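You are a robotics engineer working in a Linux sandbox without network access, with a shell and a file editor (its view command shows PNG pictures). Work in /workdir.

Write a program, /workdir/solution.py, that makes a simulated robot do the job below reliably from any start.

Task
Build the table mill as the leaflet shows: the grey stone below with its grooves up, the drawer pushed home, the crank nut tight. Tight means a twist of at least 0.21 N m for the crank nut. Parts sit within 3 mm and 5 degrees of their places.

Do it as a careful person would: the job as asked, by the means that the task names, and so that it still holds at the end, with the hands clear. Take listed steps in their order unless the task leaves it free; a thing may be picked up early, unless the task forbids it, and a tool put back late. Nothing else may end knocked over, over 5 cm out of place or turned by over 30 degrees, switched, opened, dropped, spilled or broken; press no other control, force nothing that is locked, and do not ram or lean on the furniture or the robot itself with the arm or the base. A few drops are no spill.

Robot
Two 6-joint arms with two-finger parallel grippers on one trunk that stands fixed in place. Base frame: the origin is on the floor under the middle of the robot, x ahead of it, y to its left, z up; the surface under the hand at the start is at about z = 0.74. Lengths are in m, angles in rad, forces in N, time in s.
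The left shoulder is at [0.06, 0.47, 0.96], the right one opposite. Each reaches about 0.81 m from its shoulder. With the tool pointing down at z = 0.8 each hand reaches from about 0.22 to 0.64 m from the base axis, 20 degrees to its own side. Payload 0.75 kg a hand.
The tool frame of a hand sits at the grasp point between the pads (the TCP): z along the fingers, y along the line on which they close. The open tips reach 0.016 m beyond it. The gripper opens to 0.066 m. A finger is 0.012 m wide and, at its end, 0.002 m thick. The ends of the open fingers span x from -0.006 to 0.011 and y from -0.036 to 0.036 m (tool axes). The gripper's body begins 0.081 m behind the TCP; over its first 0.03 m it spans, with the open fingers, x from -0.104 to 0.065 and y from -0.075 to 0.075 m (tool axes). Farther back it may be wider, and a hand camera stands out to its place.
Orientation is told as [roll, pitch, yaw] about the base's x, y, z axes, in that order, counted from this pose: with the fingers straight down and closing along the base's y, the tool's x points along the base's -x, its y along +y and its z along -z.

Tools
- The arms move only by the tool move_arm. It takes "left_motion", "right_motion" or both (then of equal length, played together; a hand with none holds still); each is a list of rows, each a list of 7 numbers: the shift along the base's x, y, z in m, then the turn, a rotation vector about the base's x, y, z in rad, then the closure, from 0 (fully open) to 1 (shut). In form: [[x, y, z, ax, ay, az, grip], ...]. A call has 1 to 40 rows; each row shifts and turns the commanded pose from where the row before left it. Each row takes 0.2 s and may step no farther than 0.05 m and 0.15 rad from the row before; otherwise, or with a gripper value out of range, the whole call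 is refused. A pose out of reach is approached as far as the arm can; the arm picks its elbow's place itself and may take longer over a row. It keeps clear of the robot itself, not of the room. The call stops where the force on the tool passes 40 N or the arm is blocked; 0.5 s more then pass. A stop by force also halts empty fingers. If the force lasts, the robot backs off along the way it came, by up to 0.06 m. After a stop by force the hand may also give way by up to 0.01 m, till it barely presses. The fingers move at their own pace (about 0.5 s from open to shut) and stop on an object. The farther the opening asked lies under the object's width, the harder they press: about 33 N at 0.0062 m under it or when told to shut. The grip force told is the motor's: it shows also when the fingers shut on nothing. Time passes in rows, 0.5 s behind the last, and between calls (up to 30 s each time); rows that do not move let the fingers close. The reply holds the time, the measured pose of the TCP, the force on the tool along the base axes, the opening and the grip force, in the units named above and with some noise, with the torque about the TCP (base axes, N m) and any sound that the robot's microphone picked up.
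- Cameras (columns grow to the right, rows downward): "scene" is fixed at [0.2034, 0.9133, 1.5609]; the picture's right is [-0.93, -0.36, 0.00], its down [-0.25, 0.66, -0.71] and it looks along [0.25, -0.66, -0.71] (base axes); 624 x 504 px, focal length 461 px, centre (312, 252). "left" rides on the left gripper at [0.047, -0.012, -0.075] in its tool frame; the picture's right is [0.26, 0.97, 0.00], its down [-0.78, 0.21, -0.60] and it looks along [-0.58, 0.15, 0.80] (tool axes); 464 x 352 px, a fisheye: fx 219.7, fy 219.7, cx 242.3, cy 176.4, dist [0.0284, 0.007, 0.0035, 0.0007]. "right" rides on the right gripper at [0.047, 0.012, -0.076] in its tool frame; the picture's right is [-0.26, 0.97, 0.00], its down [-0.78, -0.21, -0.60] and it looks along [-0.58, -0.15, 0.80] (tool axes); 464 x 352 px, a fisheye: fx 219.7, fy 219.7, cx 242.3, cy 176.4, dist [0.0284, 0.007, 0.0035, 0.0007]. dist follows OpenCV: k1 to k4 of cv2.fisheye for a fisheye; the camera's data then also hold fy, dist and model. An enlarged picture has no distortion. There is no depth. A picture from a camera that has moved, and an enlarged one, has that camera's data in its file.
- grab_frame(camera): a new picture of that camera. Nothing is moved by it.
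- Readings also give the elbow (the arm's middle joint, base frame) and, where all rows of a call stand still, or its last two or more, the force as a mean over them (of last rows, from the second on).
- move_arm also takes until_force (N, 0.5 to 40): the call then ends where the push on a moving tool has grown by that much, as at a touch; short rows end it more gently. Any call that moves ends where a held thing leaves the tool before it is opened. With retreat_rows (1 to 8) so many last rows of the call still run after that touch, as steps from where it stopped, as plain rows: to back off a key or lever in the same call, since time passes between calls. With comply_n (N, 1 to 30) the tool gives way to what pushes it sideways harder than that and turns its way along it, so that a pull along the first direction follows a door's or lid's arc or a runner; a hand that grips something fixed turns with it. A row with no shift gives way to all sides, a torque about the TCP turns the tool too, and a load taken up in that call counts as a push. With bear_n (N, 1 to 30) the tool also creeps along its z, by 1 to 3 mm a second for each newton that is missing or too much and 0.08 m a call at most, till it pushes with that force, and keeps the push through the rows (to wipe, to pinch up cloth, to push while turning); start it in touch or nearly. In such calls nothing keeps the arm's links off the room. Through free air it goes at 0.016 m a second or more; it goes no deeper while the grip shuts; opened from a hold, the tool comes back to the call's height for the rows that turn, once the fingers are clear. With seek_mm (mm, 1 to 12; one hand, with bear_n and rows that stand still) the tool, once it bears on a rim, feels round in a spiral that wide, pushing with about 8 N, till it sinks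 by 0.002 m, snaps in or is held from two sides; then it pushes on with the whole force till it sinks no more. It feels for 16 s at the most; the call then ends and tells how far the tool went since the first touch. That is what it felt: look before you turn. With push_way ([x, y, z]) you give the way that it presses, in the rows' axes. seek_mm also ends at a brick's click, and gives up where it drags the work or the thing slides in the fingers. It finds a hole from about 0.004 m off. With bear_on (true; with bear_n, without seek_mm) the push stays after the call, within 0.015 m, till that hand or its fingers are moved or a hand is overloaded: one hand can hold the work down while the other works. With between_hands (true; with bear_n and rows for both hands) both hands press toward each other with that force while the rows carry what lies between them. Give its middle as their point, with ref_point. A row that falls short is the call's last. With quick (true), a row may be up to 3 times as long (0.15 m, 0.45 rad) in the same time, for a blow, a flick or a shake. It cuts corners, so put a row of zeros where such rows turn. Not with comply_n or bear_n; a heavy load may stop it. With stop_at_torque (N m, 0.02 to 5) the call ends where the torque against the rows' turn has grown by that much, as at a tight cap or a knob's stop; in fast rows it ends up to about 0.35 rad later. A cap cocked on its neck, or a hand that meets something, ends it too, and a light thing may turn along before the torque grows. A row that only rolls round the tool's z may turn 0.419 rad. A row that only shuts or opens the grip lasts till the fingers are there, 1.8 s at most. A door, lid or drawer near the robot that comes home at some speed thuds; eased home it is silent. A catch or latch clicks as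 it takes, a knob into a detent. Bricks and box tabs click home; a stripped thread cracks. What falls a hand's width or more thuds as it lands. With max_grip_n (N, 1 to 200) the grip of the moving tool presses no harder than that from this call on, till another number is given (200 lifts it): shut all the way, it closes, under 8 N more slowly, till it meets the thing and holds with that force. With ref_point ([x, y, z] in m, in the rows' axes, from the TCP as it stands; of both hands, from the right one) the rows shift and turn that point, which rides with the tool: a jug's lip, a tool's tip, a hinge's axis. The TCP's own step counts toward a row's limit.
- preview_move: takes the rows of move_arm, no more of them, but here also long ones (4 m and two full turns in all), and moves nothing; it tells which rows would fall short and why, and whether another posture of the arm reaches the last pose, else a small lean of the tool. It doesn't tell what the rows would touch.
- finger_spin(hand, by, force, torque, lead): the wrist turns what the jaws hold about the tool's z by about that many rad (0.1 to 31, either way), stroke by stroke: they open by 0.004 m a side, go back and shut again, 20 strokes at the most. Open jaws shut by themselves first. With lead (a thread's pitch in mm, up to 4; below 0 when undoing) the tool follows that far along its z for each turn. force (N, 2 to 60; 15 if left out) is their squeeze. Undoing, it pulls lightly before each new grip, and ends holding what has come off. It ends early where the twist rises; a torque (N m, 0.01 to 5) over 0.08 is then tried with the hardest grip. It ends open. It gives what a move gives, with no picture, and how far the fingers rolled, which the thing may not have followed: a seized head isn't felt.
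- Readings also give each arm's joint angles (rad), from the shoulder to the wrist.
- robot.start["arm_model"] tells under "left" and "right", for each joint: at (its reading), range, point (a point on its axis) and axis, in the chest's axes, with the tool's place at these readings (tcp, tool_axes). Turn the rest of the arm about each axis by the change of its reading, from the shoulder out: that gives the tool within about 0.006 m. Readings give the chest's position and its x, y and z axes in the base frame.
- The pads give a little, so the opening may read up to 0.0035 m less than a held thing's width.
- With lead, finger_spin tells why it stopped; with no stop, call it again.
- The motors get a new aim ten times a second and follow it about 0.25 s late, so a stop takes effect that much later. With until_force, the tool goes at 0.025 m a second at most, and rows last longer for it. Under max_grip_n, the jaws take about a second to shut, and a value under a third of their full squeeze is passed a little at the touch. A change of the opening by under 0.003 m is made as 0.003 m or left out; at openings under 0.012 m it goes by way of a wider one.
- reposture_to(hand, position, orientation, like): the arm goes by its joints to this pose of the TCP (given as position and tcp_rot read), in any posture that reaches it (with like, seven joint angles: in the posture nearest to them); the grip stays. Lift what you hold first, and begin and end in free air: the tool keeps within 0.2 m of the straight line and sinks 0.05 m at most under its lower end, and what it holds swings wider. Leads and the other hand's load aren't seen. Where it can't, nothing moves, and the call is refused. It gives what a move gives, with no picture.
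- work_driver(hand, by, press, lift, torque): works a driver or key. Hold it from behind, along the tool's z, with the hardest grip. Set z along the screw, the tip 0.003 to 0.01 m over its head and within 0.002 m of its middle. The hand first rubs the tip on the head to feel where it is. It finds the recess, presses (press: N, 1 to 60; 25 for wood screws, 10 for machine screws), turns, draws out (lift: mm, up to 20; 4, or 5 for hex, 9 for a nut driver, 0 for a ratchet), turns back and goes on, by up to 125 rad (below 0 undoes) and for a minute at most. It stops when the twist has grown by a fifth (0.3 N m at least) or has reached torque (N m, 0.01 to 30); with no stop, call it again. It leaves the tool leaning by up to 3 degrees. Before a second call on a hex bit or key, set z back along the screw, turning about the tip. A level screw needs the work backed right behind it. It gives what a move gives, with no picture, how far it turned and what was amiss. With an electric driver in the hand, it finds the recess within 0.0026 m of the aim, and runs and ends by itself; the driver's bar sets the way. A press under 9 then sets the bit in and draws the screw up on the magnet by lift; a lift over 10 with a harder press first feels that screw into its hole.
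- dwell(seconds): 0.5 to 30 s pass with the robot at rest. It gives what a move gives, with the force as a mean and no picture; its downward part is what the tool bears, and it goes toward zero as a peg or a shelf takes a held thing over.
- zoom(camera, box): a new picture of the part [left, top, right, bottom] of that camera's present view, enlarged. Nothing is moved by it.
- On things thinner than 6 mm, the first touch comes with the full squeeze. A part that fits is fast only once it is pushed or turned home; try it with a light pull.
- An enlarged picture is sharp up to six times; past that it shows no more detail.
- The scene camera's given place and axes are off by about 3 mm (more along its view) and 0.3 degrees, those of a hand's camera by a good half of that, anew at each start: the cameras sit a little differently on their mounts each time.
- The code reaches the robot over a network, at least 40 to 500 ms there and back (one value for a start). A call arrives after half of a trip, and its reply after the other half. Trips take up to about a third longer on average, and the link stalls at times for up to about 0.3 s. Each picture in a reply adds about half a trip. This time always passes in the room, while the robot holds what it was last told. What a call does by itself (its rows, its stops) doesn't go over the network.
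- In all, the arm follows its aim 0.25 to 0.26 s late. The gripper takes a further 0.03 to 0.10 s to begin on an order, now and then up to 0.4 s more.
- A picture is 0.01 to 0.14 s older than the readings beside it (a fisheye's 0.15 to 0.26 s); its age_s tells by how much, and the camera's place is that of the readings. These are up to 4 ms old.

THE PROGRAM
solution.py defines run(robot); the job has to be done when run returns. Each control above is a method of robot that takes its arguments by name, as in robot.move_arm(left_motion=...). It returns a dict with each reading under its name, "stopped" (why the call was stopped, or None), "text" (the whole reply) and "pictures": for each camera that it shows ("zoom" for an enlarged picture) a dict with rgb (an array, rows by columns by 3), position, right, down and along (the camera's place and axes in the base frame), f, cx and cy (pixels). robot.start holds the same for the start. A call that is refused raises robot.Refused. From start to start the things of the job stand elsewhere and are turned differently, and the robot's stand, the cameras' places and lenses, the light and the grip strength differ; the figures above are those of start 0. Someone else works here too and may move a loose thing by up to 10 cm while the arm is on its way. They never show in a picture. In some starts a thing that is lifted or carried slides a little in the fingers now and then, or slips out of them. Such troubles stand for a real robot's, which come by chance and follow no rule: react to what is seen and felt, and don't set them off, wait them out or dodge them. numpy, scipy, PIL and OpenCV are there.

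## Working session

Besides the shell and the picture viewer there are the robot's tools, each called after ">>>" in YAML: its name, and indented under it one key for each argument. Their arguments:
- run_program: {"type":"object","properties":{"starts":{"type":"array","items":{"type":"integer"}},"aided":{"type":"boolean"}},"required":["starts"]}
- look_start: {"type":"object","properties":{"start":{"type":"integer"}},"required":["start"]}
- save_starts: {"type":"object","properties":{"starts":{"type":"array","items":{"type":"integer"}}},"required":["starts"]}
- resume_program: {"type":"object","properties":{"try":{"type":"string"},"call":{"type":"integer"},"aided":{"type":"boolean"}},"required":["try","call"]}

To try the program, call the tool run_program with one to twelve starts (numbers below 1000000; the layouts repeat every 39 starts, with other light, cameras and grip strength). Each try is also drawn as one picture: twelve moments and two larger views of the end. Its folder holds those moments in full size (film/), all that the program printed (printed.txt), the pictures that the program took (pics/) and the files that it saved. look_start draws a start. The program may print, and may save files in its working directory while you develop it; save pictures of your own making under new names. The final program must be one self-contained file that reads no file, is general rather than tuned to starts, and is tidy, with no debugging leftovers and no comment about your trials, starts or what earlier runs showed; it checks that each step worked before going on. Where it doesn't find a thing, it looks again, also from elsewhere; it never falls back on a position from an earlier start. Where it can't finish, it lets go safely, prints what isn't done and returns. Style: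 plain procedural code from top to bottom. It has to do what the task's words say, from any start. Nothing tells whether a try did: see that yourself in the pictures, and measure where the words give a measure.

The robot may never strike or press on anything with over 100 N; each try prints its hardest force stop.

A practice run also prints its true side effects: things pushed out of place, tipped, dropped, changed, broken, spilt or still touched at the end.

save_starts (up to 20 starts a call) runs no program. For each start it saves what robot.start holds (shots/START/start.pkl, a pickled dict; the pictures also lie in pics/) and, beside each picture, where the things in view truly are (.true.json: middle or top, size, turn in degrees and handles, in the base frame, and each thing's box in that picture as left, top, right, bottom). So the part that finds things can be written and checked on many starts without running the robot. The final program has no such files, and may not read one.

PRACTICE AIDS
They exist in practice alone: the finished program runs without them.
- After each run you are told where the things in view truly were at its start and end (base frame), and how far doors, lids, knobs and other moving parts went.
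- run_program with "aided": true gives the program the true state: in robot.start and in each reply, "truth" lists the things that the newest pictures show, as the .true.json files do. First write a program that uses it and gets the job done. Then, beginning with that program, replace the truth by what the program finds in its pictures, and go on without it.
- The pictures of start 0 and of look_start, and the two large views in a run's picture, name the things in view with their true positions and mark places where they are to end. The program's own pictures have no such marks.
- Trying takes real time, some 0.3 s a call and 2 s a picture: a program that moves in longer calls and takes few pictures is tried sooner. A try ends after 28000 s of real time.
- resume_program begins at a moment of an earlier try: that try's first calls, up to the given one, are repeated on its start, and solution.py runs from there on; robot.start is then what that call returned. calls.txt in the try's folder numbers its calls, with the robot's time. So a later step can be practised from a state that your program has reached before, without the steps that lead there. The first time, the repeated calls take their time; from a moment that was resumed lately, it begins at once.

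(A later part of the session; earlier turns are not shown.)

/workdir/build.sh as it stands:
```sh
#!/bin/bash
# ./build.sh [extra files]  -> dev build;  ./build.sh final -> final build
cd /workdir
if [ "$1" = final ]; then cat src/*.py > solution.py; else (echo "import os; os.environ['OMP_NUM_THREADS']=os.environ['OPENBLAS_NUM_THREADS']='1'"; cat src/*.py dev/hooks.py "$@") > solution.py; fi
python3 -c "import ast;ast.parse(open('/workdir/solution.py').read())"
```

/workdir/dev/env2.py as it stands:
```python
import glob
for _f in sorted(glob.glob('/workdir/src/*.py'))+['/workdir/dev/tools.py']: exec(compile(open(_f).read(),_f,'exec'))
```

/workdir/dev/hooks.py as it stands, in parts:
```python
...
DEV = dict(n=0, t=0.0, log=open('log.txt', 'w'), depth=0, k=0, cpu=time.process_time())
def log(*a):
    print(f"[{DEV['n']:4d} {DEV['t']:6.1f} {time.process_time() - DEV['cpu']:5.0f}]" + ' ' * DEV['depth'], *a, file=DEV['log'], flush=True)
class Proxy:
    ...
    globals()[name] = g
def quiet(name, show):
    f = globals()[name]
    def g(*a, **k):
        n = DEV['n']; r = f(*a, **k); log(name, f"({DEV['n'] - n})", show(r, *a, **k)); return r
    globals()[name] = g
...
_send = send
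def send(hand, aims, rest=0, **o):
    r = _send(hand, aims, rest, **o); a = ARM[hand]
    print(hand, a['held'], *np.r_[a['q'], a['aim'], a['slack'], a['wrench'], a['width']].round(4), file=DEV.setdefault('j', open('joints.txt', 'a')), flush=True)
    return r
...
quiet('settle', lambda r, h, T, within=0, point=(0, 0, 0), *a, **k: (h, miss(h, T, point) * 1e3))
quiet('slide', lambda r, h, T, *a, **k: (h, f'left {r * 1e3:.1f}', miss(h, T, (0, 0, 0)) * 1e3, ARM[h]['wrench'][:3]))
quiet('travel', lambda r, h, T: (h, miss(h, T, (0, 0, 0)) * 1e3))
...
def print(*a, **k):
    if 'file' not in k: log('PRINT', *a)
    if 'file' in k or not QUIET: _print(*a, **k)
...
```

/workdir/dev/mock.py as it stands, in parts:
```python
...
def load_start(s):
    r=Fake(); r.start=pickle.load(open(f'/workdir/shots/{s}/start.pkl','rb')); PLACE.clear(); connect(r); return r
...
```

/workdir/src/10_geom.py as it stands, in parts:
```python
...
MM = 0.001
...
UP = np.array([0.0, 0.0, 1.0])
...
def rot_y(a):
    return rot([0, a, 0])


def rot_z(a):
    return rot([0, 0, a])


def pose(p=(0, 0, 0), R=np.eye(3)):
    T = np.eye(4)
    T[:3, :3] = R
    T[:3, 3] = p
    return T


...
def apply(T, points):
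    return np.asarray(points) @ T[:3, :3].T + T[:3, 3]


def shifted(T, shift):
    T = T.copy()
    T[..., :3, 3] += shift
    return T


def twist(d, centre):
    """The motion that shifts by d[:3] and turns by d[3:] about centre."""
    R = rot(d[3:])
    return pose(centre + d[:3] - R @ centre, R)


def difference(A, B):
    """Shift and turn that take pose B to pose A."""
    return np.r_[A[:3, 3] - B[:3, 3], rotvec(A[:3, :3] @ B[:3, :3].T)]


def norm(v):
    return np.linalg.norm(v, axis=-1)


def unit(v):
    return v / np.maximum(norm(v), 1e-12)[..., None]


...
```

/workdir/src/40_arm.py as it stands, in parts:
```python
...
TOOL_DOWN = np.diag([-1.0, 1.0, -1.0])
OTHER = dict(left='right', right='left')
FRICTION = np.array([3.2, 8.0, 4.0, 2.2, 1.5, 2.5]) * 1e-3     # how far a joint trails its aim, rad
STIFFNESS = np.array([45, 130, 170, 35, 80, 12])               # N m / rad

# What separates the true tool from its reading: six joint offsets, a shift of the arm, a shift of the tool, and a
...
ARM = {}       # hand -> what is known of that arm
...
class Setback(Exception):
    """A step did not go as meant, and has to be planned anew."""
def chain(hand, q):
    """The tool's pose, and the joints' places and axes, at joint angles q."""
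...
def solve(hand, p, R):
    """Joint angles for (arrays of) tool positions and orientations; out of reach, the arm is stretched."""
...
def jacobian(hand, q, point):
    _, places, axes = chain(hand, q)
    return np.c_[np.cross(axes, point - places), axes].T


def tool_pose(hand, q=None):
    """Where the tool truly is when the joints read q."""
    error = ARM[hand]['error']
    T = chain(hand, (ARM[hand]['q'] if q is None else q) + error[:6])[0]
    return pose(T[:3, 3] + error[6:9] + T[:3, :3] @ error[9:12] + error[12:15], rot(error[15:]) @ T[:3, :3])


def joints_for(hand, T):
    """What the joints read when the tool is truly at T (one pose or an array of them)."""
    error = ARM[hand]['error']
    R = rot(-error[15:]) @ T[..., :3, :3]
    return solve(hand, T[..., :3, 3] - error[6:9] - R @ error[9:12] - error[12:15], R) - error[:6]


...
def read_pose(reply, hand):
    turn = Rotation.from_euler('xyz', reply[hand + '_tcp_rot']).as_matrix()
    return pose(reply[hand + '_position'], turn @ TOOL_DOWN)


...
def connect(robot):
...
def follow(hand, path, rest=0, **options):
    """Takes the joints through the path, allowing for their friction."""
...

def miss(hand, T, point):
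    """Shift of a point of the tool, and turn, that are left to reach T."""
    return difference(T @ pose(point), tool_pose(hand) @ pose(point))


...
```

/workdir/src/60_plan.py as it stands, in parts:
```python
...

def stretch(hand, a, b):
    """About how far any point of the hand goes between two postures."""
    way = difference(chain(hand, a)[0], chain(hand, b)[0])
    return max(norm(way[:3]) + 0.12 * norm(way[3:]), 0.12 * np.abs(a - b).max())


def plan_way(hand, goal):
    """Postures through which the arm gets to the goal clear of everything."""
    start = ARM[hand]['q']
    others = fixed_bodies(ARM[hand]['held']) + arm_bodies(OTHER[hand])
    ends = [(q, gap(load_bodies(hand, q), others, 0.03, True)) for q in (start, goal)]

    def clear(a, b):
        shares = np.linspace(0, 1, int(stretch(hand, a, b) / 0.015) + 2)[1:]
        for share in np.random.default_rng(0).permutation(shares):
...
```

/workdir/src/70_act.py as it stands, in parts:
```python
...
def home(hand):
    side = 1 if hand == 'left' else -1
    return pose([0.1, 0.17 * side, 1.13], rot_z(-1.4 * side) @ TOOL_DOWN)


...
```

```bash
cd /workdir && cat > tmp/j3.py <<'E'
exec(open('dev/mock.py').read())
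load_start(0)
np.set_printoptions(precision=1,suppress=True,linewidth=220)
D=pickle.load(open('runs/013_start0/steps.pkl','rb'))
print(D[0][2]['text'][:900])
R=rot_z(-0.6); p0=np.array(D[0][2]['left_position']); cmd=np.zeros(3); q0=np.array(D[0][2]['left_joint angles'])
for tag,d,r in D[:72]+D[104:116]+D[122:134]:
    cmd=cmd+d; T=read_pose(r,'left'); q=solve('left',T[:3,3],T[:3,:3])
    qq=np.array(r['left_joint angles'])
    print(tag,'cmd',cmd@R*1e3,'p',(T[:3,3]-p0)@R*1e3,'q',((qq-q0)*1e3)[[0,1,3,5]].round().astype(int),'F',(np.array(r.get('left_mean force',r['left_wrist_force']))@R).round())
E
export OMP_NUM_THREADS=1 OPENBLAS_NUM_THREADS=1; python3 tmp/j3.py
```

```text
t: 8.8
left_position: [0.5243, 0.1569, 0.9234]
left_tcp_rot: [-0.012, -0.192, -0.597]
left_wrist_force: [-8.2, 5.3, -0.8]
left_mean force: [-9.37, 5.73, -0.7]
left_ft_torque: [0.02, 0.02, 0.08]
left_width: 0.0659
left_gripper_force: 0.1
left_joint angles: [0.588, 0.634, 0.0, 1.094, 0.014, 1.222, -0.016]
left_elbow: [0.248, 0.345, 1.166]
right_position: [0.1019, -0.1695, 1.1352]
right_tcp_rot: [0.021, 0.005, 1.395]
right_wrist_force: [2.6, 6.2, 3.4]
right_mean force: [1.44, 6.35, 3.86]
right_ft_torque: [0.03, -0.03, -0.08]
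right_width: 0.0659
right_gripper_force: 0.0
right_joint angles: [1.419, -0.155, 0.0, 1.492, 0.021, 1.81, 0.028]
right_elbow: [0.0618, -0.458, 1.2659]
left joints allow a turn about the tool's z of: [2.967, -2.967]
chest position: [-0.0001, 0.0, 0.9599]
chest axes: [[1.0, 0.0, 0.0], [0.0, 1.0, 0.0], [0.0, 0.0, 1.0]]
zero cmd [0. 0. 0.] p [0. 0. 0.] q [0 0 0 0] F [-11.  -1.  -1.]
zero cmd [0. 0. 0.] p [0.2 0.1 0. ] q [0 0 0 0] F [-10.  -1.  -1.]
zero cmd [0. 0. 0.] p [0.4 0.1 0.1] q [ 0  1 -1  0] F [-9. -0. -0.]
zero cmd [0. 0. 0.] p [0.5 0.1 0.1] q [ 0  1 -1  0] F [-9. -0. -0.]
zero cmd [0. 0. 0.] p [0.7 0.2 0.1] q [ 0  1 -1  0] F [-9. -1. -0.]
zero cmd [0. 0. 0.] p [0.8 0.3 0.1] q [ 0  1 -3  0] F [-8. -0. -0.]
down cmd [ 0.  0. -1.] p [1.  0.5 0.1] q [ 0  1 -3 -2] F [-4. -0.  1.]
down cmd [ 0.  0. -2.] p [1.9 0.3 0.1] q [ 0  1 -3 -6] F [1. 0. 2.]
down cmd [ 0.  0. -3.] p [ 1.7  0.4 -1.7] q [  0   3   2 -12] F [ 4. -0.  2.]
down cmd [ 0.  0. -4.] p [ 1.6  0.5 -2.6] q [  0   3   6 -14] F [ 4. -0.  2.]
down cmd [ 0.  0. -5.] p [ 1.5  0.5 -3.5] q [  0   3   9 -18] F [ 4. -0.  2.]
down cmd [ 0.  0. -6.] p [ 1.4  0.6 -3.8] q [  0   3   9 -18] F [-4. -0.  1.]
down cmd [ 0.  0. -7.] p [ 1.9  0.7 -3.9] q [  0   3   9 -21] F [-3. -0.  2.]
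down cmd [ 0.  0. -8.] p [ 1.9  0.8 -4.9] q [ -2   3  11 -25] F [ 2. -0.  2.]
down cmd [ 0.  0. -9.] p [ 1.9  0.8 -5.4] q [ -2   3  13 -26] F [ 3. -0.  2.]
down cmd [  0.   0. -10.] p [ 1.9  0.8 -6.4] q [ -2   5  16 -30] F [ 2. -0.  3.]
down cmd [  0.   0. -11.] p [ 1.6  0.9 -7.5] q [ -2   5  20 -33] F [ 2. -0.  3.]
down cmd [  0.   0. -12.] p [ 1.5  0.9 -7.8] q [ -2   5  20 -33] F [ 2. -0.  2.]
down cmd [  0.   0. -13.] p [ 1.8  1.  -8.7] q [ -2   5  23 -39] F [ 1. -0.  3.]
down cmd [  0.   0. -14.] p [  1.8   1.  -10.1] q [ -2   5  27 -42] F [ 2. -0.  3.]
down cmd [  0.   0. -15.] p [  1.7   0.8 -11.7] q [ -2   5  32 -47] F [ 2. -1.  2.]
down cmd [  0.   0. -16.] p [  1.2   0.8 -12.7] q [ -2   7  32 -47] F [-2. -0.  2.]
down cmd [  0.   0. -17.] p [  1.5   0.9 -13.2] q [ -2   8  32 -49] F [-3.  0.  2.]
down cmd [  0.   0. -18.] p [  1.9   0.7 -14.5] q [ -2   8  35 -56] F [ 2. -0.  3.]
down cmd [  0.   0. -19.] p [  2.1   0.7 -15. ] q [ -2   8  37 -60] F [1. 0. 3.]
down cmd [  0.   0. -20.] p [  1.4   1.  -16.6] q [ -2   8  42 -61] F [2. 0. 2.]
zero cmd [  0.   0. -20.] p [  1.3   0.9 -16.9] q [ -2  10  42 -61] F [2. 0. 3.]
zero cmd [  0.   0. -20.] p [  1.2   0.9 -17.2] q [ -2  10  42 -61] F [ 1. -0.  2.]
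zero cmd [  0.   0. -20.] p [  1.    1.  -17.5] q [ -2  10  44 -61] F [-2.  0.  2.]
zero cmd [  0.   0. -20.] p [  1.    1.  -17.7] q [ -2  10  44 -61] F [-2. -0.  2.]
zero cmd [  0.   0. -20.] p [  0.8   0.9 -17.9] q [ -2  10  44 -61] F [-2. -0.  1.]
zero cmd [  0.   0. -20.] p [  0.8   0.9 -18.1] q [ -2  10  44 -61] F [-2. -0.  1.]
out cmd [  0.5   0.  -20. ] p [  0.8   1.  -18.3] q [ -2  10  44 -61] F [-2. -0.  1.]
out cmd [  1.   0. -20.] p [  0.5   1.  -20.4] q [ -2  15  42 -60] F [-10.  -0.  -0.]
out cmd [  1.5   0.  -20. ] p [  0.7   1.  -20.4] q [ -2  15  42 -60] F [-9. -0. -1.]
out cmd [  2.   0. -20.] p [  0.7   1.  -20.3] q [ -2  15  42 -60] F [-10.   0.  -1.]
out cmd [  2.5  -0.  -20. ] p [  0.9   1.  -20.3] q [ -2  15  40 -60] F [-10.  -0.  -0.]
out cmd [  3.  -0. -20.] p [  1.4   1.  -20. ] q [ -2  19  35 -56] F [-11.  -0.  -1.]
out cmd [  3.5  -0.  -20. ] p [  2.3   1.  -19.9] q [ -2  22  30 -54] F [-11.   0.  -1.]
out cmd [  4.  -0. -20.] p [  2.5   1.  -19.9] q [ -2  22  28 -54] F [-11.  -0.  -0.]
out cmd [  4.5   0.  -20. ] p [  3.1   1.  -19.7] q [ -2  26  23 -51] F [-11.  -0.  -1.]
out cmd [  5.   0. -20.] p [  3.7   0.8 -19.6] q [ -2  27  18 -47] F [-11.  -0.  -1.]
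out cmd [  5.5  -0.  -20. ] p [  3.8   0.8 -19.6] q [ -2  27  16 -47] F [-11.  -0.  -1.]
out cmd [  6.  -0. -20.] p [  4.7   0.8 -20.5] q [ -2  33  13 -47] F [-12.  -0.  -0.]
out cmd [  6.5   0.  -20. ] p [  5.5   0.8 -20.6] q [ -2  36   6 -44] F [-12.   0.  -1.]
out cmd [  7.   0. -20.] p [  5.6   0.8 -20.6] q [ -2  36   6 -44] F [-11.   0.  -0.]
out cmd [  7.5   0.  -20. ] p [  6.2   0.9 -20.9] q [ -2  40   0 -42] F [-12.  -0.  -1.]
out cmd [  8.   0. -20.] p [  6.3   0.8 -20.8] q [ -2  40   0 -40] F [-11.  -0.  -0.]
out cmd [  8.5   0.  -20. ] p [  6.8   0.8 -21.2] q [ -2  43  -5 -40] F [-11.  -0.  -1.]
out cmd [  9.   0. -20.] p [  7.5   0.8 -20.5] q [ -2  45 -10 -37] F [-12.  -0.  -1.]
out cmd [  9.5  -0.  -20. ] p [  7.7   0.8 -20.5] q [ -2  45 -10 -37] F [-11.  -0.  -1.]
out cmd [ 10.   0. -20.] p [  9.4   0.8 -20.4] q [  0  52 -22 -32] F [-12.  -0.  -1.]
in cmd [  9.5  -0.  -20. ] p [  9.6   0.7 -20.4] q [  0  52 -22 -32] F [-6.  0.  0.]
in cmd [  9.   0. -20.] p [  9.8   0.8 -20.4] q [  0  52 -22 -33] F [0. 0. 1.]
in cmd [  8.5  -0.  -20. ] p [  9.7   0.7 -20.6] q [  0  52 -22 -33] F [-0.  0.  1.]
in cmd [  8.  -0. -20.] p [  9.7   0.7 -20.7] q [  0  52 -22 -33] F [ 4. -0.  1.]
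in cmd [  7.5  -0.  -20. ] p [  8.9   0.8 -22.2] q [  0  52 -17 -35] F [ 6. -0.  1.]
in cmd [  7.  -0. -20.] p [  7.8   0.8 -24. ] q [  0  52 -12 -39] F [ 7. -0.  1.]
in cmd [  6.5  -0.  -20. ] p [  7.8   0.8 -24.1] q [  0  52 -10 -39] F [8. 0. 1.]
in cmd [  6.  -0. -20.] p [  6.9   0.9 -25.8] q [ -2  52  -5 -40] F [ 9. -0.  1.]
in cmd [  5.5  -0.  -20. ] p [  6.    0.7 -27.1] q [ -2  52  -1 -42] F [10. -0.  0.]
in cmd [  5.  -0. -20.] p [  5.3   0.6 -28.9] q [ -2  52   6 -46] F [11.  0. -0.]
in cmd [  4.5  -0.  -20. ] p [  5.2   0.7 -28.8] q [ -2  50   6 -46] F [11.  0. -0.]
in cmd [  4.  -0. -20.] p [  5.2   0.6 -28.8] q [ -2  50   7 -47] F [11.  0. -1.]
in cmd [  3.5  -0.  -20. ] p [  3.3   1.  -31.3] q [ -2  48  16 -51] F [14.  0. -1.]
in cmd [  3.  -0. -20.] p [  2.8   0.7 -32.1] q [ -2  48  21 -54] F [14.  0. -1.]
in cmd [  2.5  -0.  -20. ] p [  2.2   0.7 -31.8] q [ -2  47  23 -54] F [14.  0. -1.]
in cmd [  2.  -0. -20.] p [  2.2   0.7 -31.6] q [ -2  45  25 -54] F [13.  0. -1.]
in cmd [  1.5  -0.  -20. ] p [  1.7   0.8 -32.3] q [ -2  45  28 -58] F [14. -0. -1.]
in cmd [  1.  -0. -20.] p [  1.2   0.8 -32. ] q [ -2  41  32 -58] F [14.  0. -1.]
in cmd [  0.5  -0.  -20. ] p [  1.    0.9 -31.4] q [ -2  40  35 -60] F [13.  0. -1.]
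in cmd [ -0.  -0. -20.] p [  0.5   0.8 -31.8] q [ -2  38  39 -61] F [14.  0. -1.]
up cmd [-0. -0. 20.] p [-1.6  3.2  4.5] q [ -7  14 -42  56] F [ 1.  1. -4.]
down8 cmd [-0. -0. 12.] p [1.7 2.6 3.9] q [ -5  14 -38  35] F [11.  1.  1.]
down8 cmd [-0. -0.  4.] p [ 1.4  2.7 -2.4] q [ -5  12 -15   8] F [10.  1.  0.]
down8 cmd [-0. -0. -4.] p [ 1.   2.5 -8.9] q [ -5  12   7 -16] F [9. 1. 1.]
down8 cmd [ -0.  -0. -12.] p [  1.9   2.5 -11.7] q [ -3  14  18 -33] F [5. 0. 2.]
down8 cmd [ -0.  -0. -20.] p [  1.1   2.2 -18.1] q [ -3  14  39 -60] F [1. 0. 2.]
up cmd [-0. -0. 20.] p [-1.4  2.3  5.1] q [ -5  12 -40  54] F [ 1.  1. -3.]
down8 cmd [-0. -0. 12.] p [1.8 2.5 4.1] q [ -3  12 -35  31] F [11.  0.  1.]
down8 cmd [-0. -0.  4.] p [ 2.   2.1 -0.4] q [ -3  12 -17  10] F [8. 0. 1.]
down8 cmd [-0. -0. -4.] p [ 1.7  2.1 -6.8] q [ -3  12   4 -16] F [7. 0. 1.]
down8 cmd [ -0.  -0. -12.] p [  2.2   2.  -10.7] q [ -3  12  18 -35] F [4. 0. 2.]
down8 cmd [ -0.  -0. -20.] p [  2.    2.  -16.6] q [ -3  12  37 -60] F [ 2. -0.  3.]
up cmd [-0. -0. 20.] p [-0.3  2.   7.9] q [ -3  10 -45  56] F [-2.  0. -3.]
slow8 cmd [-0. -0. 12.] p [1.6 1.8 5.5] q [ -3   8 -35  35] F [11.  0.  1.]
slow8 cmd [-0. -0.  4.] p [ 1.6  1.7 -0.6] q [ -3   8 -14   7] F [6. 0. 1.]
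slow8 cmd [-0. -0. -4.] p [ 1.1  1.5 -6.6] q [ -3   8   7 -16] F [6. 0. 2.]
slow8 cmd [ -0.  -0. -12.] p [  0.8   1.4 -11.7] q [ -2   8  25 -37] F [5. 0. 2.]
slow8 cmd [ -0.  -0. -20.] p [  1.    1.3 -17. ] q [ -2  10  42 -61] F [3. 1. 2.]
up cmd [-0. -0. 20.] p [-0.4  1.5  7.9] q [ -3   8 -43  54] F [-2.  0. -3.]
slow8 cmd [-0. -0. 12.] p [1.1 1.5 5.1] q [ -2   8 -31  31] F [10.  0.  1.]
slow8 cmd [-0. -0.  4.] p [1.8 1.4 0.7] q [ -2   8 -15   8] F [6. 1. 1.]
slow8 cmd [-0. -0. -4.] p [ 1.7  1.1 -5.3] q [ -2   8   4 -14] F [6. 0. 2.]
slow8 cmd [ -0.  -0. -12.] p [  0.8   1.4 -11.7] q [ -2   8  27 -39] F [4. 0. 2.]
slow8 cmd [ -0.  -0. -20.] p [  1.1   1.  -16.6] q [ -2   8  42 -61] F [2. 0. 2.]
```

```bash
cd /workdir && python3 - <<'E'
s=open('src/40_arm.py').read()
a=s.index('def miss(hand')
s=s[:a]+'''def miss(hand, T, point=(0, 0, 0)):
    """Shift of a point of the tool, and turn, that are left to reach T."""
    return difference(T @ pose(point), tool_pose(hand) @ pose(point))


def nudge(hand, T, point=(0, 0, 0), pace=0.005, lever=0.08):
    """One short move towards T. Joints that would have to turn back by a little are left as they are, as friction
    makes that inexact, and the others make up for them. A turn counts as a shift at that lever."""
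    arm = ARM[hand]
    q, slack = arm['q'], arm['slack']
    full = joints_for(hand, T) - q
    J = jacobian(hand, q, apply(chain(hand, q)[0], point)) * np.array([1, 1, 0.5, lever, lever, lever])[:, None]
    options = []
    for moving in SUBSETS:
        step = full * moving
        step = step + np.linalg.lstsq(J * moving, J @ (full - step), 1e-6)[0] * moving
        scatter = np.hypot(JITTER, 0.3 * (np.sign(step) * FRICTION - slack)) * moving
        options.append((norm(J @ (full - step)) ** 2 + (norm(J.T) * scatter) @ (norm(J.T) * scatter), step))
    step = min(options, key=lambda option: option[0])[1]
    take_up = np.where(step == 0, 0.8 * slack, np.sign(step) * FRICTION) - slack
    shares = np.linspace(0, 1, int(stretch(hand, q, q + step) / pace) + 2)[1:]
    if len(shares) > 1:
        shares = np.r_[0, shares]
    stopped = send(hand, [arm['aim'] + take_up + share * step for share in shares], 1)
    if stopped:
        raise Setback(f'the {hand} arm stopped: {stopped}')
    moved = arm['q'] - q
    arm['slack'] = np.where((moved * step > 0) & (np.abs(moved) > 3 * JITTER), np.sign(step) * FRICTION,
                            np.clip(slack + take_up + step - moved, -FRICTION, FRICTION))


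def settle(hand, T, within=1.0 * MM, point=(0, 0, 0), tries=6):
    """Brings the tool to T, so that this point of it is right to within that much sideways."""
    for _ in range(tries):
        left = miss(hand, T, point)
        if norm(left[3:]) < 0.01 + 5 * within and norm(left[:3] * [1, 1, 0.4]) < within:
            return
        nudge(hand, T, point)


def slide(hand, T, stride=0.012, push=4.0, point=(0, 0, 0)):
    """Moves a point of the tool straight to where it is at T, stride by stride, unless something holds it back with
    about that force. Returns how much of the way is left."""
    start = tool_pose(hand)
    way = difference(T @ pose(point), start @ pose(point))
    length, direction = norm(way[:3]), unit(way[:3])
    done, behind = 0.0, 0.0
    for _ in range(int(length / stride) + 14):
        goal = min(done + stride, length)
        nudge(hand, twist(way * goal / max(length, 1e-6), apply(start, point)) @ start, point)
        before, done = done, length - miss(hand, T, point)[:3] @ direction
        behind = behind + goal - done if done - before < 0.6 * (goal - before) else 0.0
        if done > length - 1.2 * MM or behind * SPRING > push:
            break
    return length - done
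'''
s=s.replace('''FRICTION = np.array([3.2, 8.0, 4.0, 2.2, 1.5, 2.5]) * 1e-3     # how far a joint trails its aim, rad
STIFFNESS = np.array([45, 130, 170, 35, 80, 12])               # N m / rad
''','''FRICTION = np.array([3.8, 11.0, 5.0, 2.5, 1.8, 3.0]) * 1e-3    # how far a joint trails its aim, rad
JITTER = np.array([0.7, 1.2, 1.5, 1.0, 1.0, 1.0]) * 1e-3       # how far it scatters in a short move, rad
STIFFNESS = np.array([45, 130, 170, 35, 80, 12])               # N m / rad
SPRING = 450                                                   # of the tool, up and down, N / m
SUBSETS = (np.arange(1, 64)[:, None] >> np.arange(6)) % 2      # the choices of joints to move
''')
s=s.replace('''def send(hand, aims''','''def stretch(hand, a, b):
    """About how far any point of the hand goes between two postures."""
    way = difference(chain(hand, a)[0], chain(hand, b)[0])
    return max(norm(way[:3]) + 0.12 * norm(way[3:]), 0.12 * np.abs(a - b).max())


def send(hand, aims''')
open('src/40_arm.py','w').write(s)
s=open('src/60_plan.py').read()
a=s.index('def stretch(hand'); b=s.index('def plan_way(')
open('src/60_plan.py','w').write(s[:a]+s[b:])
E
cat > dev/e3.py <<'E'

def main(robot):
    connect(robot)
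    h='left'; arm=ARM[h]
    follow('right', np.linspace(ARM['right']['q'], joints_for('right', home('right')), 14)[1:])
    global nudge
    n0=nudge
    def nudge(hand,T,point=(0,0,0),**k):
        q=arm['q']; s=arm['slack']; a=arm['aim']; n0(hand,T,point,**k); m=miss(hand,T,point)*1e3
        log('   nudge miss',m,'daim',(arm['aim']-a)*1e3,'dq',(arm['q']-q)*1e3)
    for p,az,t,roll in (((.525,.155,.93),-.6,.2,0),((.593,.087,.96),-.6,.6,1.5),((.35,.45,.92),0,0,-1),((.457,.223,.95),-.3,.3,.5),((.525,.155,.93),-.6,.4,-1.5),((.3,.1,.92),-1,.1,1)):
        T=pose(p,rot_z(az)@rot_y(-t)@TOOL_DOWN@rot_z(roll))
        follow(h,np.linspace(arm['q'],joints_for(h,shifted(T,.03*UP)),16)[1:],1)
        log('travel',miss(h,shifted(T,.03*UP))*1e3)
        settle(h,shifted(T,.025*UP),2.5*MM,tries=3)
        slide(h,T,.012)
        settle(h,T,.8*MM)
        slide(h,shifted(T,-.03*UP),.005)
        slide(h,shifted(T,.01*UP),.012)
E
sed -i "s/quiet('slide', lambda r, h, T, \*a, \*\*k: (h, f'left {r \* 1e3:.1f}', miss(h, T, (0, 0, 0))/quiet('slide', lambda r, h, T, stride=0, push=0, point=(0, 0, 0), *a, **k: (h, f'left {r * 1e3:.1f}', miss(h, T, point)/" dev/hooks.py
python3 - <<'E'
s=open('/workdir/dev/hooks.py').read()
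s=s.replace('''r = f(*a, **k); log(name, f"({DEV['n'] - n})", show(r, *a, **k)); return r''','''r = f(*a, **k); log(name, f"({DEV['n'] - n})", *flat(show(r, *a, **k))); return r''')
s=s.replace("def quiet(","def flat(t): return [y for x in t for y in flat(x)] if isinstance(t, tuple) else [t]\ndef quiet(")
s=s.replace('''print(f"[{DEV['n']:4d} {DEV['t']:6.1f} {time.process_time() - DEV['cpu']:5.0f}]" + ' ' * DEV['depth'], *a, file=DEV['log'], flush=True)''','''DEV['log'].write(f"[{DEV['n']} {DEV['t']:.0f} {time.process_time() - DEV['cpu']:.0f}]" + ' ' * DEV['depth'] + ' ' + ' '.join(' '.join(map(fmt, a)).split()) + '\\n'); DEV['log'].flush()''')
s=s.replace("def log(*a):","def fmt(x): return '[' + ' '.join(f'{v:.1f}'.replace('-0.0', '0').replace('.0', '') for v in x) + ']' if isinstance(x, np.ndarray) and x.ndim == 1 else str(x)\ndef log(*a):")
open('/workdir/dev/hooks.py','w').write(s)
E
./build.sh dev/e3.py
```

```text
(no output)
```

>>> run_program:
  starts: [0]

```text
start 0: the program ran to its end; ended at 182 s after 104 calls; force stops 0; side effects: none; picture: runs/014_start0/film.png
truly, at the start (base frame, m): flour drawer middle [0.305, -0.043, 0.768], turned 116.0 degrees; bed stone middle [0.597, 0.356, 0.764], turned -52.0 degrees; mill spindle middle [0.35, 0.52, 0.784], turned -90.0 degrees; iron rynd middle [0.296, 0.436, 0.759], turned 98.0 degrees; runner stone middle [0.424, 0.34, 0.767], turned 158.0 degrees; stone case middle [0.54, 0.53, 0.789], turned -103.0 degrees; brass damsel middle [0.393, 0.47, 0.779], turned 149.0 degrees; turned leg middle [0.35, -0.165, 0.817], turned -90.0 degrees; turned leg middle [0.35, -0.215, 0.817], turned -90.0 degrees; turned leg middle [0.35, -0.265, 0.817], turned -90.0 degrees; turned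 leg middle [0.35, -0.315, 0.817], turned -90.0 degrees; hopper frame middle [0.521, -0.32, 0.758], turned 8.0 degrees; mill hopper middle [0.627, -0.109, 0.788], turned -151.0 degrees; hopper lid middle [0.455, -0.075, 0.767], turned -90.0 degrees; crank handle middle [0.292, 0.558, 0.775], turned 65.0 degrees; crank nut middle [0.36, 0.025, 0.761], turned -90.0 degrees
truly, at the end (base frame, m): flour drawer middle [0.305, -0.043, 0.768], turned 116.0 degrees; bed stone middle [0.597, 0.356, 0.764], turned -52.0 degrees; mill spindle middle [0.35, 0.52, 0.784], turned -90.0 degrees; iron rynd middle [0.296, 0.436, 0.759], turned 98.0 degrees; runner stone middle [0.424, 0.34, 0.767], turned 158.0 degrees; stone case middle [0.54, 0.53, 0.789], turned -103.0 degrees; brass damsel middle [0.393, 0.47, 0.779], turned 149.0 degrees; turned leg middle [0.35, -0.165, 0.817], turned -90.0 degrees; turned leg middle [0.35, -0.215, 0.817], turned -90.0 degrees; turned leg middle [0.35, -0.265, 0.817], turned -90.0 degrees; turned leg middle [0.35, -0.315, 0.817], turned -90.0 degrees; hopper frame middle [0.521, -0.32, 0.758], turned 8.0 degrees; mill hopper middle [0.627, -0.109, 0.788], turned -151.0 degrees; hopper lid middle [0.455, -0.075, 0.767], turned -90.0 degrees; crank handle middle [0.292, 0.558, 0.775], turned 65.0 degrees; crank nut middle [0.36, 0.025, 0.761], turned -90.0 degrees
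```

```bash
cd /workdir && sed 's/^\[[^]]*\]//; s/daim.*//; s/nudge miss//' runs/014_start0/log.txt | tr '\n' ' ' | sed 's/travel/\ntravel/g; s/ left / /g' | cut -c1-1500
```

```text
 
travel [-0.5 -2.1 8.3 4 -18.5 1.7]   [1.6 1 1.4 -5.7 -11.8 2.4]   settle (1) [1.6 1 1.4 -5.7 -11.8 2.4]   [-0.3 0.6 0.3 -2.2 2 2.4]    [0.4 0 3 -5.6 7.4 -4.8]   slide (2) left -3.0 [0.4 0 3 -5.6 7.4 -4.8] [7 -4.5 0.9]   [0.4 -0.2 -3.3 -9 2.5 -2.8]    [-2.2 1.7 -3.6 0.1 15.7 -1.8]    [2.3 -1.1 1.3 -18 -10.7 2.3]    [-1.1 0.9 0.4 -8.1 5.6 2]    [-0.6 0.8 0.6 -9 2.5 2.2]    [0.1 0.3 0.8 -9.1 -1.1 -2.4]   settle (6) [0.1 0.3 0.8 -9.1 -1.1 -2.4]   [0.3 0.5 -2.1 -1 0.6 -0.4]    [1.3 -0.4 3.9 -12.6 -15.2 -0.6]    [-0.1 0.3 -1.5 -12.4 -4.2 -3.1]    [1.2 1.1 3.5 -6.1 -5.7 -1.1]    [-0.6 0.6 -3.7 3.6 -3.6 -4]    [0.7 -0.1 2 0.7 -4.1 2.6]   slide (6) left -2.0 [0.7 -0.1 2 0.7 -4.1 2.6] [4.1 -3.5 2.1]   [1.4 -1 5.4 -7.2 -15.5 1.1]    [-0.3 0.8 0.1 3.5 -7.6 0.3]    [-0.1 0.4 -0.2 3.2 -6 0.7]    [-0.6 -1.3 0.5 0.1 3.6 3.6]   slide (4) left 0.5 [-0.6 -1.3 0.5 0.1 3.6 3.6] [0.6 -0.5 -3.7]  
travel [0.8 -0.6 -3.3 -7.5 -22.1 5.6]   [-1.8 1.3 1.4 -7.1 -11.9 5.2]   settle (1) [-1.8 1.3 1.4 -7.1 -11.9 5.2]   [-0.2 0.5 4.7 -7.7 -12.8 3]    [0.8 0 5.8 -2.8 -14.5 -3.7]   slide (2) left -5.8 [0.8 0 5.8 -2.8 -14.5 -3.7] [14.7 -8.8 0.4]   [0.5 0.2 1.1 1.5 -5.4 2.8]   settle (1) [0.5 0.2 1.1 1.5 -5.4 2.8]   [-0.1 0.2 -0.9 2 3.9 2.3]    [0.6 -0.4 -0.7 0.2 5.5 2.6]    [0.5 -0.2 -2.6 1.9 7.3 4.9]    [-0.1 -0.9 2.6 5.6 12.8 -4.1]    [2.4 0.4 2.2 14.4 4 -0.3]    [0.3 -1 -7.9 3.1 14.7 2.1]    [0.6 0.9 -0.8 2.2 -5.3 -0.5]    [-0.9 -0.5 -1 -9.6 1.3 0.8]   slide (8) left 1.0 [-0.9 -0.5 -1 -9.6 1.3 0.8] [-7.8 6.3 0.2]   [-1.2 1.2 -0.7 3.2 -6.8 -7.6]    [-0.4 0.5 -1 -9.1 -21.8 -6.7]    [-1.5 -0.5 7.6 -18.2 -15.5 -1.5]    [-1.2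 0.9 -1.3 2.7 10.2 2.3]   slide (4) left -1.3 [-1.2 0.9 -1.3 2.7 10.2 2.3] [14.1 -9.9 1]  
travel [3 -2 -5.3 -30.1 60.7 -6]   [2.2 0.5 4.9 -0.6 -10.3 -5]    [0.1 -0.8 0 -0.7 -10.3 3]   settle (2) [0.1 -0.8 0 -0.7 -10.3 3]   [-1.6 -0.4 -2.2 -0.2 8.1 1.4]    [-0.2 0.8 0.1 8.1 0.9 2.6]    [0.6 -1.3 0.9 -2.2 -3.4 5]   slide (3) left -0.9 [0.6 -1.3 0.9 -2.2 -3.4 5] [0.7 0.4 2.5]   [0.1 0.8 1.1 9.7 -1.5 -2]    [-0.3 -0.1 1.2 4.1 0.9 0]   settle (2) [-0.3 -0.1 1.2 4.1 0.9 0]   [-0.5 -0.2 -0.7 -0.1 0.7 2]    [0.5 -0.2 0 1.6 2.5 2]    [0.2 -0.5 0.7 -0.6 -7.4 -2]    [0 -0.4 0.1 3.2 -0.8 -2]    [-0.3 -0.3 0 3.9 -0.6 -2]    [0.4 -0.5 -0.3 -5.8 0.2 -2]   slide (6) left 0.3 [0.4 -0.5 -0.3 -5.8 0.2 -2] [-1.3 0.7 2.8]   [-0.3 0.4 -1.6 -0.4 0.4 -2.6]    [0.7 0.1 1.7 -2.1 2.6 0.7]    [-0.5 -0.5 -0.6 -4.7 -2.6 0.2]    [0.1 0.2 -0.2 -1.4 3.3 3]   slide (4) left -0.2 [0.1 0.2 -0.2 -1.4 3.3 3] [-0.1 0.3 -3.5]  
travel [-1.4 0.5 8.7 9.8 -24.2 5]   [-1.7 -1.9 -0.5 -4.2 -12.1 11.1]    [0.1 1 -1.4 5.1 5.8 -0.7]   settle (2) [0.1 1 -1.4 5.1 5.8 -0.7]   [0.1 -0.2 -2.5 5.9 17.8 -5.7]    [0.4 0.6 0.4 -5.6 3.5 2.9]    [1.3 1 0.1 -2.7 -10.8 2.1]   slide (3) left -0.1 [1.3 1 0.1 -2.7 -10.8 2.1] [-0.8 0.1 2.7]   [0.2 -0.4 0.3 -1.3 -9.4 1.1]   settle (1) [0.2 -0.4 0.3 -1.3 -9.4 1.1]   [-0.7 0.4 -1.2 -0.2 -1.6 0.2]    [0.3 -0.4 -0.7 -7.2 -13.1 1.1]    [1.5 -1.8 4 -10.1 -14.4 -1.3]    [0.2 -0.1 -0.9 2.9 -0.8 1.3]    [0.4 0 3.4 3.4 -1.4 1.5]   slide (5) left 0.1 [0.4 0 -0.1 3.3 -2.5 1.6] [0.7 -1.2 2.4]   [1.1 -0.7 2.1 1.2 -9.8 -4.7]    [-1 -0.2 0.9 -2.6 -5.5 -4.1]    [-0.1 -0.2 -0.5 9.3 4 5.4]    [-0.2 -0.3 -0.9 -5 -1 4.8]   slide (4) left -0.9 [-0.2 -0.3 -0.9 -5 -1 4.8] [1.7 1.1 -3.7]  
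travel [1.4 0.8 1.5 -27.4 11 -12.8]   [-1.8 0.9 -1.5 0.8 1.8 -7.4]   settle (1) [-1.8 0.9 -1.5 0.8 1.8 -7.4]   [0.7 -0.4 0.5 0.1 -2.8 -3.4]    [0.2 -0.6 2.4 -6.7 -7.8 1.8]   slide (2) left -0.4 [0.1 -0.5 0.4 -6.6 -7.7 1.3] [-2.9 2 0.9]  settle (0) [0.1 -0.5 0.4 -6.6 -7.7 1.3]   [-0.8 0.2 -2.4 2 2.6 0.4]    [0.4 -0.6 0.5 1.4 2 0.5]    [-0.1 0.2 0.5 1.9 -2.1 0.7]    [0.4 0 -0.9 -1.8 -6.7 0.8]    [0.5 -0.2 0.9 5.5 1.1 1.3]    [-0.1 0.2 -0.4 2.6 0.8 1.6]    [-0.5 0.3 -0.1 2.4 0.5 1.6]   slide (7) left 0.1 [-0.5 0.3 -0.1 2.4 0.5 1.6] [0 -0.8 2.9]   [1.5 -0.5 4.9 -12 -24.2 -2.2]    [-2.1 0.2 0.6 -5.1 -1.2 0.6]    [-0.2 -0.8 -1.3 2.7 4.8 -0.6]    [-0.2 1.2 -2.1 9.1 -2.2 3.7]   slide (4) left -2.1 [-0.2 1.2 -2.1 9.1 -2.2 3.7] [-0.7 -0.4 -4.1]  
travel [1.6 1.8 -4.7 20.3 -34.9 3.4]   [-0.9 -0.5 -1.8 10.2 0.5 6.4]   settle (1) [-0.9 -0.5 -1.8 10.2 0.5 6.4]   [-0.1 -0.3 0.4 0.9 1.9 2.9]    [0.3 -0.5 0.1 -0.8 -4.7 -2.6]    [-0.5 0.8 -0.6 2.6 0.8 3.6]   slide (3) left 0.6 [-0.5 0.8 -0.6 2.6 0.8 3.6] [-0.5 0.1 1.6]   [0 0 -0.1 -0.9 -2 2.8]   settle (1) [0 0 -0.1 -0.9 -2 2.8]   [-0.1 0.4 0 -2.4 -0.4 0.5]    [0.3 -0.2 0.6 -3.4 -2.6 1.1]    [0.9 -0.5 0 2.2 -0.1 0.4]    [-0.8 0.4 0.2 -3 3 0.8]    [2 -0.3 2.3 0.8 -7.9 -7.3]    [-0.1 -0.8 -1.6 -3.8 3.7 2.6]    [0.1 -0.5 1 -6.3 -1.8 2.9]   slide (7) left -1.0 [0.1 -0.5 1 -6.3 -1.8 2.9] [-2 2.7 1.8]   [-0.9 1.6 -1.3 5.6 3.7 -0.5]    [-0.2 0 0.2 3.6 3.2 0.5]    [-0.2 -0.3 -0.1 -5.7 -1.6 1.7]    [-0.4 0.1 -0.5 1.2 2.5 1.6]   slide (4) left -0.5 [-0.4 0.1 -0.5 1.2 2.5 1.6] [3 -2.9 -2.6]  END 
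```

```bash
cd /workdir && grep nudge runs/014_start0/log.txt | sed 's/^\[[^]]*\]//; s/nudge miss//' | sed -n '2,15p;20,34p'
```

```text
  [-0.3 0.6 0.3 -2.2 2 2.4] daim [0.8 -1.9 50.9 4 -51.4 -1.9] dq [-0.3 2.6 37.4 3.8 -47.1 0.7]
  [0.4 0 3 -5.6 7.4 -4.8] daim [0.5 -1 38.7 5.2 -44.7 -5.4] dq [-1.3 -1.9 52.6 9.2 -59.7 -11.4]
  [0.4 -0.2 -3.3 -9 2.5 -2.8] daim [0.2 -1.2 -20.3 -0.5 14.9 8.9] dq [0.5 0.6 -23.1 -0.6 28.4 2.9]
  [-2.2 1.7 -3.6 0.1 15.7 -1.8] daim [0.2 12.7 1 -0.5 -7.5 1] dq [-0.1 0.6 0.2 -0.2 -16.8 0.8]
  [2.3 -1.1 1.3 -18 -10.7 2.3] daim [0.2 5.1 0.8 -0.4 16.3 -0.6] dq [-0.2 6.1 1.5 -0.8 24.3 4.2]
  [-1.1 0.9 0.4 -8.1 5.6 2] daim [0.1 -2.2 1 -0.5 -17.5 -5.1] dq [0.2 0.8 -2 1 -17.8 -0.3]
  [-0.6 0.8 0.6 -9 2.5 2.2] daim [0.1 -1.6 0.4 -0.2 9.7 -3.9] dq [0 0.5 -0.7 -1.1 3.1 0.4]
  [0.1 0.3 0.8 -9.1 -1.1 -2.4] daim [0.1 -1.2 0.2 -0.4 3.6 -3.9] dq [0.4 -1.1 2.2 -1.2 2 -4.1]
  [0.3 0.5 -2.1 -1 0.6 -0.4] daim [0.2 13.8 0.6 -0.5 -6.2 0.6] dq [-1 0.8 8.4 0.2 -10.3 -1.1]
  [1.3 -0.4 3.9 -12.6 -15.2 -0.6] daim [-0.1 8.6 1 3.1 -2.7 0.3] dq [0.3 15.3 0.6 -0.1 3.1 0.4]
  [-0.1 0.3 -1.5 -12.4 -4.2 -3.1] daim [0 -2.2 28.8 1.6 -32.6 0.3] dq [-0.9 0.3 12.6 4.7 -23.9 -3.7]
  [1.2 1.1 3.5 -6.1 -5.7 -1.1] daim [6.8 -1.7 18.1 -15.6 -23 9.6] dq [0.1 1.7 26.1 -7.6 -30.9 3.6]
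  [-0.6 0.6 -3.7 3.6 -3.6 -4] daim [4.7 -1 18.2 -5.5 -26.1 7.7] dq [6 -1.1 7.5 -10.2 -15.4 6]
  [0.7 -0.1 2 0.7 -4.1 2.6] daim [-0.8 -1 14.1 0.5 -14.6 4.9] dq [-0.5 1 18.7 0.8 -17.7 6.1]
  [-1.8 1.3 1.4 -7.1 -11.9 5.2] daim [-3.3 -2.2 40.2 13 -38.3 -17] dq [-1.8 7.3 22.1 7.1 -38 -2.6]
  [-0.2 0.5 4.7 -7.7 -12.8 3] daim [0.8 -0.3 38 -0.5 -33.8 -2.5] dq [-0.2 2.4 48 -0.4 -42.4 -0.5]
  [0.8 0 5.8 -2.8 -14.5 -3.7] daim [0.6 -34.9 77.3 3.2 -73.7 -6.5] dq [-1 -15.8 74.6 3.2 -67.1 -13.6]
  [0.5 0.2 1.1 1.5 -5.4 2.8] daim [0.3 -8.2 -1 3.2 -4 10.6] dq [0.8 -7.7 2 -3.2 -4.3 9]
  [-0.1 0.2 -0.9 2 3.9 2.3] daim [0.4 2.2 20.4 -0.5 -19.6 -0.6] dq [-0.1 -1 17.3 0.5 -21.3 1.6]
  [0.6 -0.4 -0.7 0.2 5.5 2.6] daim [0.3 1.6 16.7 2.5 -17.1 -7.1] dq [-0.5 -3 20.2 3.9 -17.9 -1.5]
  [0.5 -0.2 -2.6 1.9 7.3 4.9] daim [0.1 0.6 18.2 -0.5 -23.7 -4.1] dq [0.1 -0.1 9.3 -1.1 -12.3 2.3]
  [-0.1 -0.9 2.6 5.6 12.8 -4.1] daim [0.1 0.5 17.7 1.5 -21.9 -6.7] dq [-0.3 0.3 27.7 8.6 -34.7 -13.8]
  [2.4 0.4 2.2 14.4 4 -0.3] daim [0 0.5 16.7 -9.2 -19.9 10.4] dq [-0.4 -0.1 24 -14.3 -22.9 5.4]
  [0.3 -1 -7.9 3.1 14.7 2.1] daim [-0.1 30.5 -35.6 17 22.5 -8.5] dq [0 -0.6 -13.3 16.8 11.3 -0.7]
  [0.6 0.9 -0.8 2.2 -5.3 -0.5] daim [-0.1 16.5 -18.8 -10.2 16.3 -1.5] dq [-0.3 18 -25.4 -11.4 24.5 -0.5]
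  [-0.9 -0.5 -1 -9.6 1.3 0.8] daim [-0.1 5.8 1 12.6 -6.2 -2.1] dq [-0.2 4.8 -0.1 15.1 -3.5 -1.7]
  [-1.2 1.2 -0.7 3.2 -6.8 -7.6] daim [-0.1 -2.2 -43.7 -8.1 54.5 0.6] dq [0.1 1.8 -46.9 -5.5 47.4 -7.1]
  [-0.4 0.5 -1 -9.1 -21.8 -6.7] daim [-0.1 -1.4 -44.2 -1.2 57.6 9.7] dq [0.4 3.4 -56.3 -3.8 70.8 3.6]
  [-1.5 -0.5 7.6 -18.2 -15.5 -1.5] daim [0 -32.3 1 0.5 2.4 6.7] dq [0.5 -1.1 -12 4.5 11.8 6.6]
```

```bash
cd /workdir && cat > dev/e3.py <<'E'

def main(robot):
    connect(robot)
    h='left'; arm=ARM[h]
    follow('right', np.linspace(ARM['right']['q'], joints_for('right', home('right')), 14)[1:])
    T=pose([0.525,0.155,0.93],rot_z(-0.6)@rot_y(-0.2)@TOOL_DOWN)
    follow(h,np.linspace(arm['q'],joints_for(h,T),16)[1:],2)
    def series(tag,d,n,rows=1,rest=1):
        d=np.array(d)*1e-3; out=[]; q0=arm['q']
        for k in range(n):
            send(h,[arm['aim']+d*(j+1)/rows for j in range(rows)],rest); out.append(arm['q']-q0-d*(k+1))
        out=np.array(out)*1e3
        log(tag,'rows',rows,'rest',rest)
        for j in np.nonzero(d)[0]: log('   lag',j,out[:,j].round())
    series('q5',[0,0,0,0,0,3],14)
    series('q4',[0,0,0,0,-3,0],14)
    series('q4',[0,0,0,0,10,0],10)
    series('q4',[0,0,0,0,-10,0],10,1,4)
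    series('q2q4',[0,0,15,0,-15,0],10)
    series('q2q4',[0,0,-15,0,15,0],10,1,4)
    series('q2q4',[0,0,15,0,-15,0],10,4,1)
    series('q2q4',[0,0,-15,0,10,0],10,4,1)
    series('q2q4',[0,0,15,0,-10,0],10,1,0)
E
./build.sh dev/e3.py
```

```text
(no output)
```

>>> run_program:
  starts: [0]

```text
start 0: the program ran to its end; ended at 141 s after 100 calls; force stops 0; side effects: none; picture: runs/015_start0/film.png
truly, at the start (base frame, m): flour drawer middle [0.305, -0.043, 0.768], turned 116.0 degrees; bed stone middle [0.597, 0.356, 0.764], turned -52.0 degrees; mill spindle middle [0.35, 0.52, 0.784], turned -90.0 degrees; iron rynd middle [0.296, 0.436, 0.759], turned 98.0 degrees; runner stone middle [0.424, 0.34, 0.767], turned 158.0 degrees; stone case middle [0.54, 0.53, 0.789], turned -103.0 degrees; brass damsel middle [0.393, 0.47, 0.779], turned 149.0 degrees; turned leg middle [0.35, -0.165, 0.817], turned -90.0 degrees; turned leg middle [0.35, -0.215, 0.817], turned -90.0 degrees; turned leg middle [0.35, -0.265, 0.817], turned -90.0 degrees; turned leg middle [0.35, -0.315, 0.817], turned -90.0 degrees; hopper frame middle [0.521, -0.32, 0.758], turned 8.0 degrees; mill hopper middle [0.627, -0.109, 0.788], turned -151.0 degrees; hopper lid middle [0.455, -0.075, 0.767], turned -90.0 degrees; crank handle middle [0.292, 0.558, 0.775], turned 65.0 degrees; crank nut middle [0.36, 0.025, 0.761], turned -90.0 degrees
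truly, at the end (base frame, m): flour drawer middle [0.305, -0.043, 0.768], turned 116.0 degrees; bed stone middle [0.597, 0.356, 0.764], turned -52.0 degrees; mill spindle middle [0.35, 0.52, 0.784], turned -90.0 degrees; iron rynd middle [0.296, 0.436, 0.759], turned 98.0 degrees; runner stone middle [0.424, 0.34, 0.767], turned 158.0 degrees; stone case middle [0.54, 0.53, 0.789], turned -103.0 degrees; brass damsel middle [0.393, 0.47, 0.779], turned 149.0 degrees; turned leg middle [0.35, -0.165, 0.817], turned -90.0 degrees; turned leg middle [0.35, -0.215, 0.817], turned -90.0 degrees; turned leg middle [0.35, -0.265, 0.817], turned -90.0 degrees; turned leg middle [0.35, -0.315, 0.817], turned -90.0 degrees; hopper frame middle [0.521, -0.32, 0.758], turned 8.0 degrees; mill hopper middle [0.627, -0.109, 0.788], turned -151.0 degrees; hopper lid middle [0.455, -0.075, 0.767], turned -90.0 degrees; crank handle middle [0.292, 0.558, 0.775], turned 65.0 degrees; crank nut middle [0.36, 0.025, 0.761], turned -90.0 degrees
```

```bash
cd /workdir && sed 's/^\[[^]]*\]//' runs/015_start0/log.txt
```

```text
 q5 rows 1 rest 1
 lag 5 [-3 -7 -4 -7 -10 -12 -10 -11 -4 -7 -7 -6 -9 -9]
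 q4 rows 1 rest 1
 lag 4 [0 3 6 5 8 -2 0 1 5 -4 -2 -5 0 1]
 q4 rows 1 rest 1
 lag 4 [-1 -4 -13 0 -4 -6 -2 -2 -10 -3]
 q4 rows 1 rest 4
 lag 4 [-7 3 5 6 1 -4 -2 3 0 -11]
 q2q4 rows 1 rest 1
 lag 2 [1 -1 0 -1 -9 -2 -1 -2 -1 0]
 lag 4 [1 4 2 3 7 5 1 4 4 5]
 q2q4 rows 1 rest 4
 lag 2 [11 12 19 17 17 18 16 16 13 19]
 lag 4 [-3 -5 -8 -7 -6 -8 -7 -7 -3 -8]
 q2q4 rows 4 rest 1
 lag 2 [-18 -19 -20 -23 -22 -22 -20 -22 -25 -19]
 lag 4 [4 5 4 9 6 6 5 7 8 7]
 q2q4 rows 4 rest 1
 lag 2 [6 -4 -1 7 -2 5 -5 -4 2 4]
 lag 4 [3 13 6 4 12 5 12 15 8 9]
 q2q4 rows 1 rest 0
 lag 2 [-11 -15 -12 -13 -15 -10 -8 -10 -18 -6]
 lag 4 [-2 0 -2 -4 -2 -5 -5 -4 2 -6]
 END
```

```bash
cd /workdir && cat > dev/e3.py <<'E'

def main(robot):
    connect(robot)
    h='left'; arm=ARM[h]
    T=pose([0.40,0.47,0.95],TOOL_DOWN)
    follow(h,np.linspace(arm['q'],joints_for(h,T),12)[1:],2)
    def series(tag,d,n,key,k,pre=8):
        out=[]
        robot.move_arm(left_motion=[[*(np.array(d)*pre).tolist(),0]])
        for _ in range(n):
            r=robot.move_arm(left_motion=[[*d,0]]); out.append(r[key][k])
        log(tag,np.array(out)*1e3)
    series('yaw',[0,0,0,0,0,.001],36,'left_tcp_rot',2,20)
    series('y',[0,.0002,0,0,0,0],30,'left_position',1,30)
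    series('pitch',[0,0,0,0,.001,0],36,'left_tcp_rot',1,60)
E
./build.sh dev/e3.py
```

```text
(no output)
```

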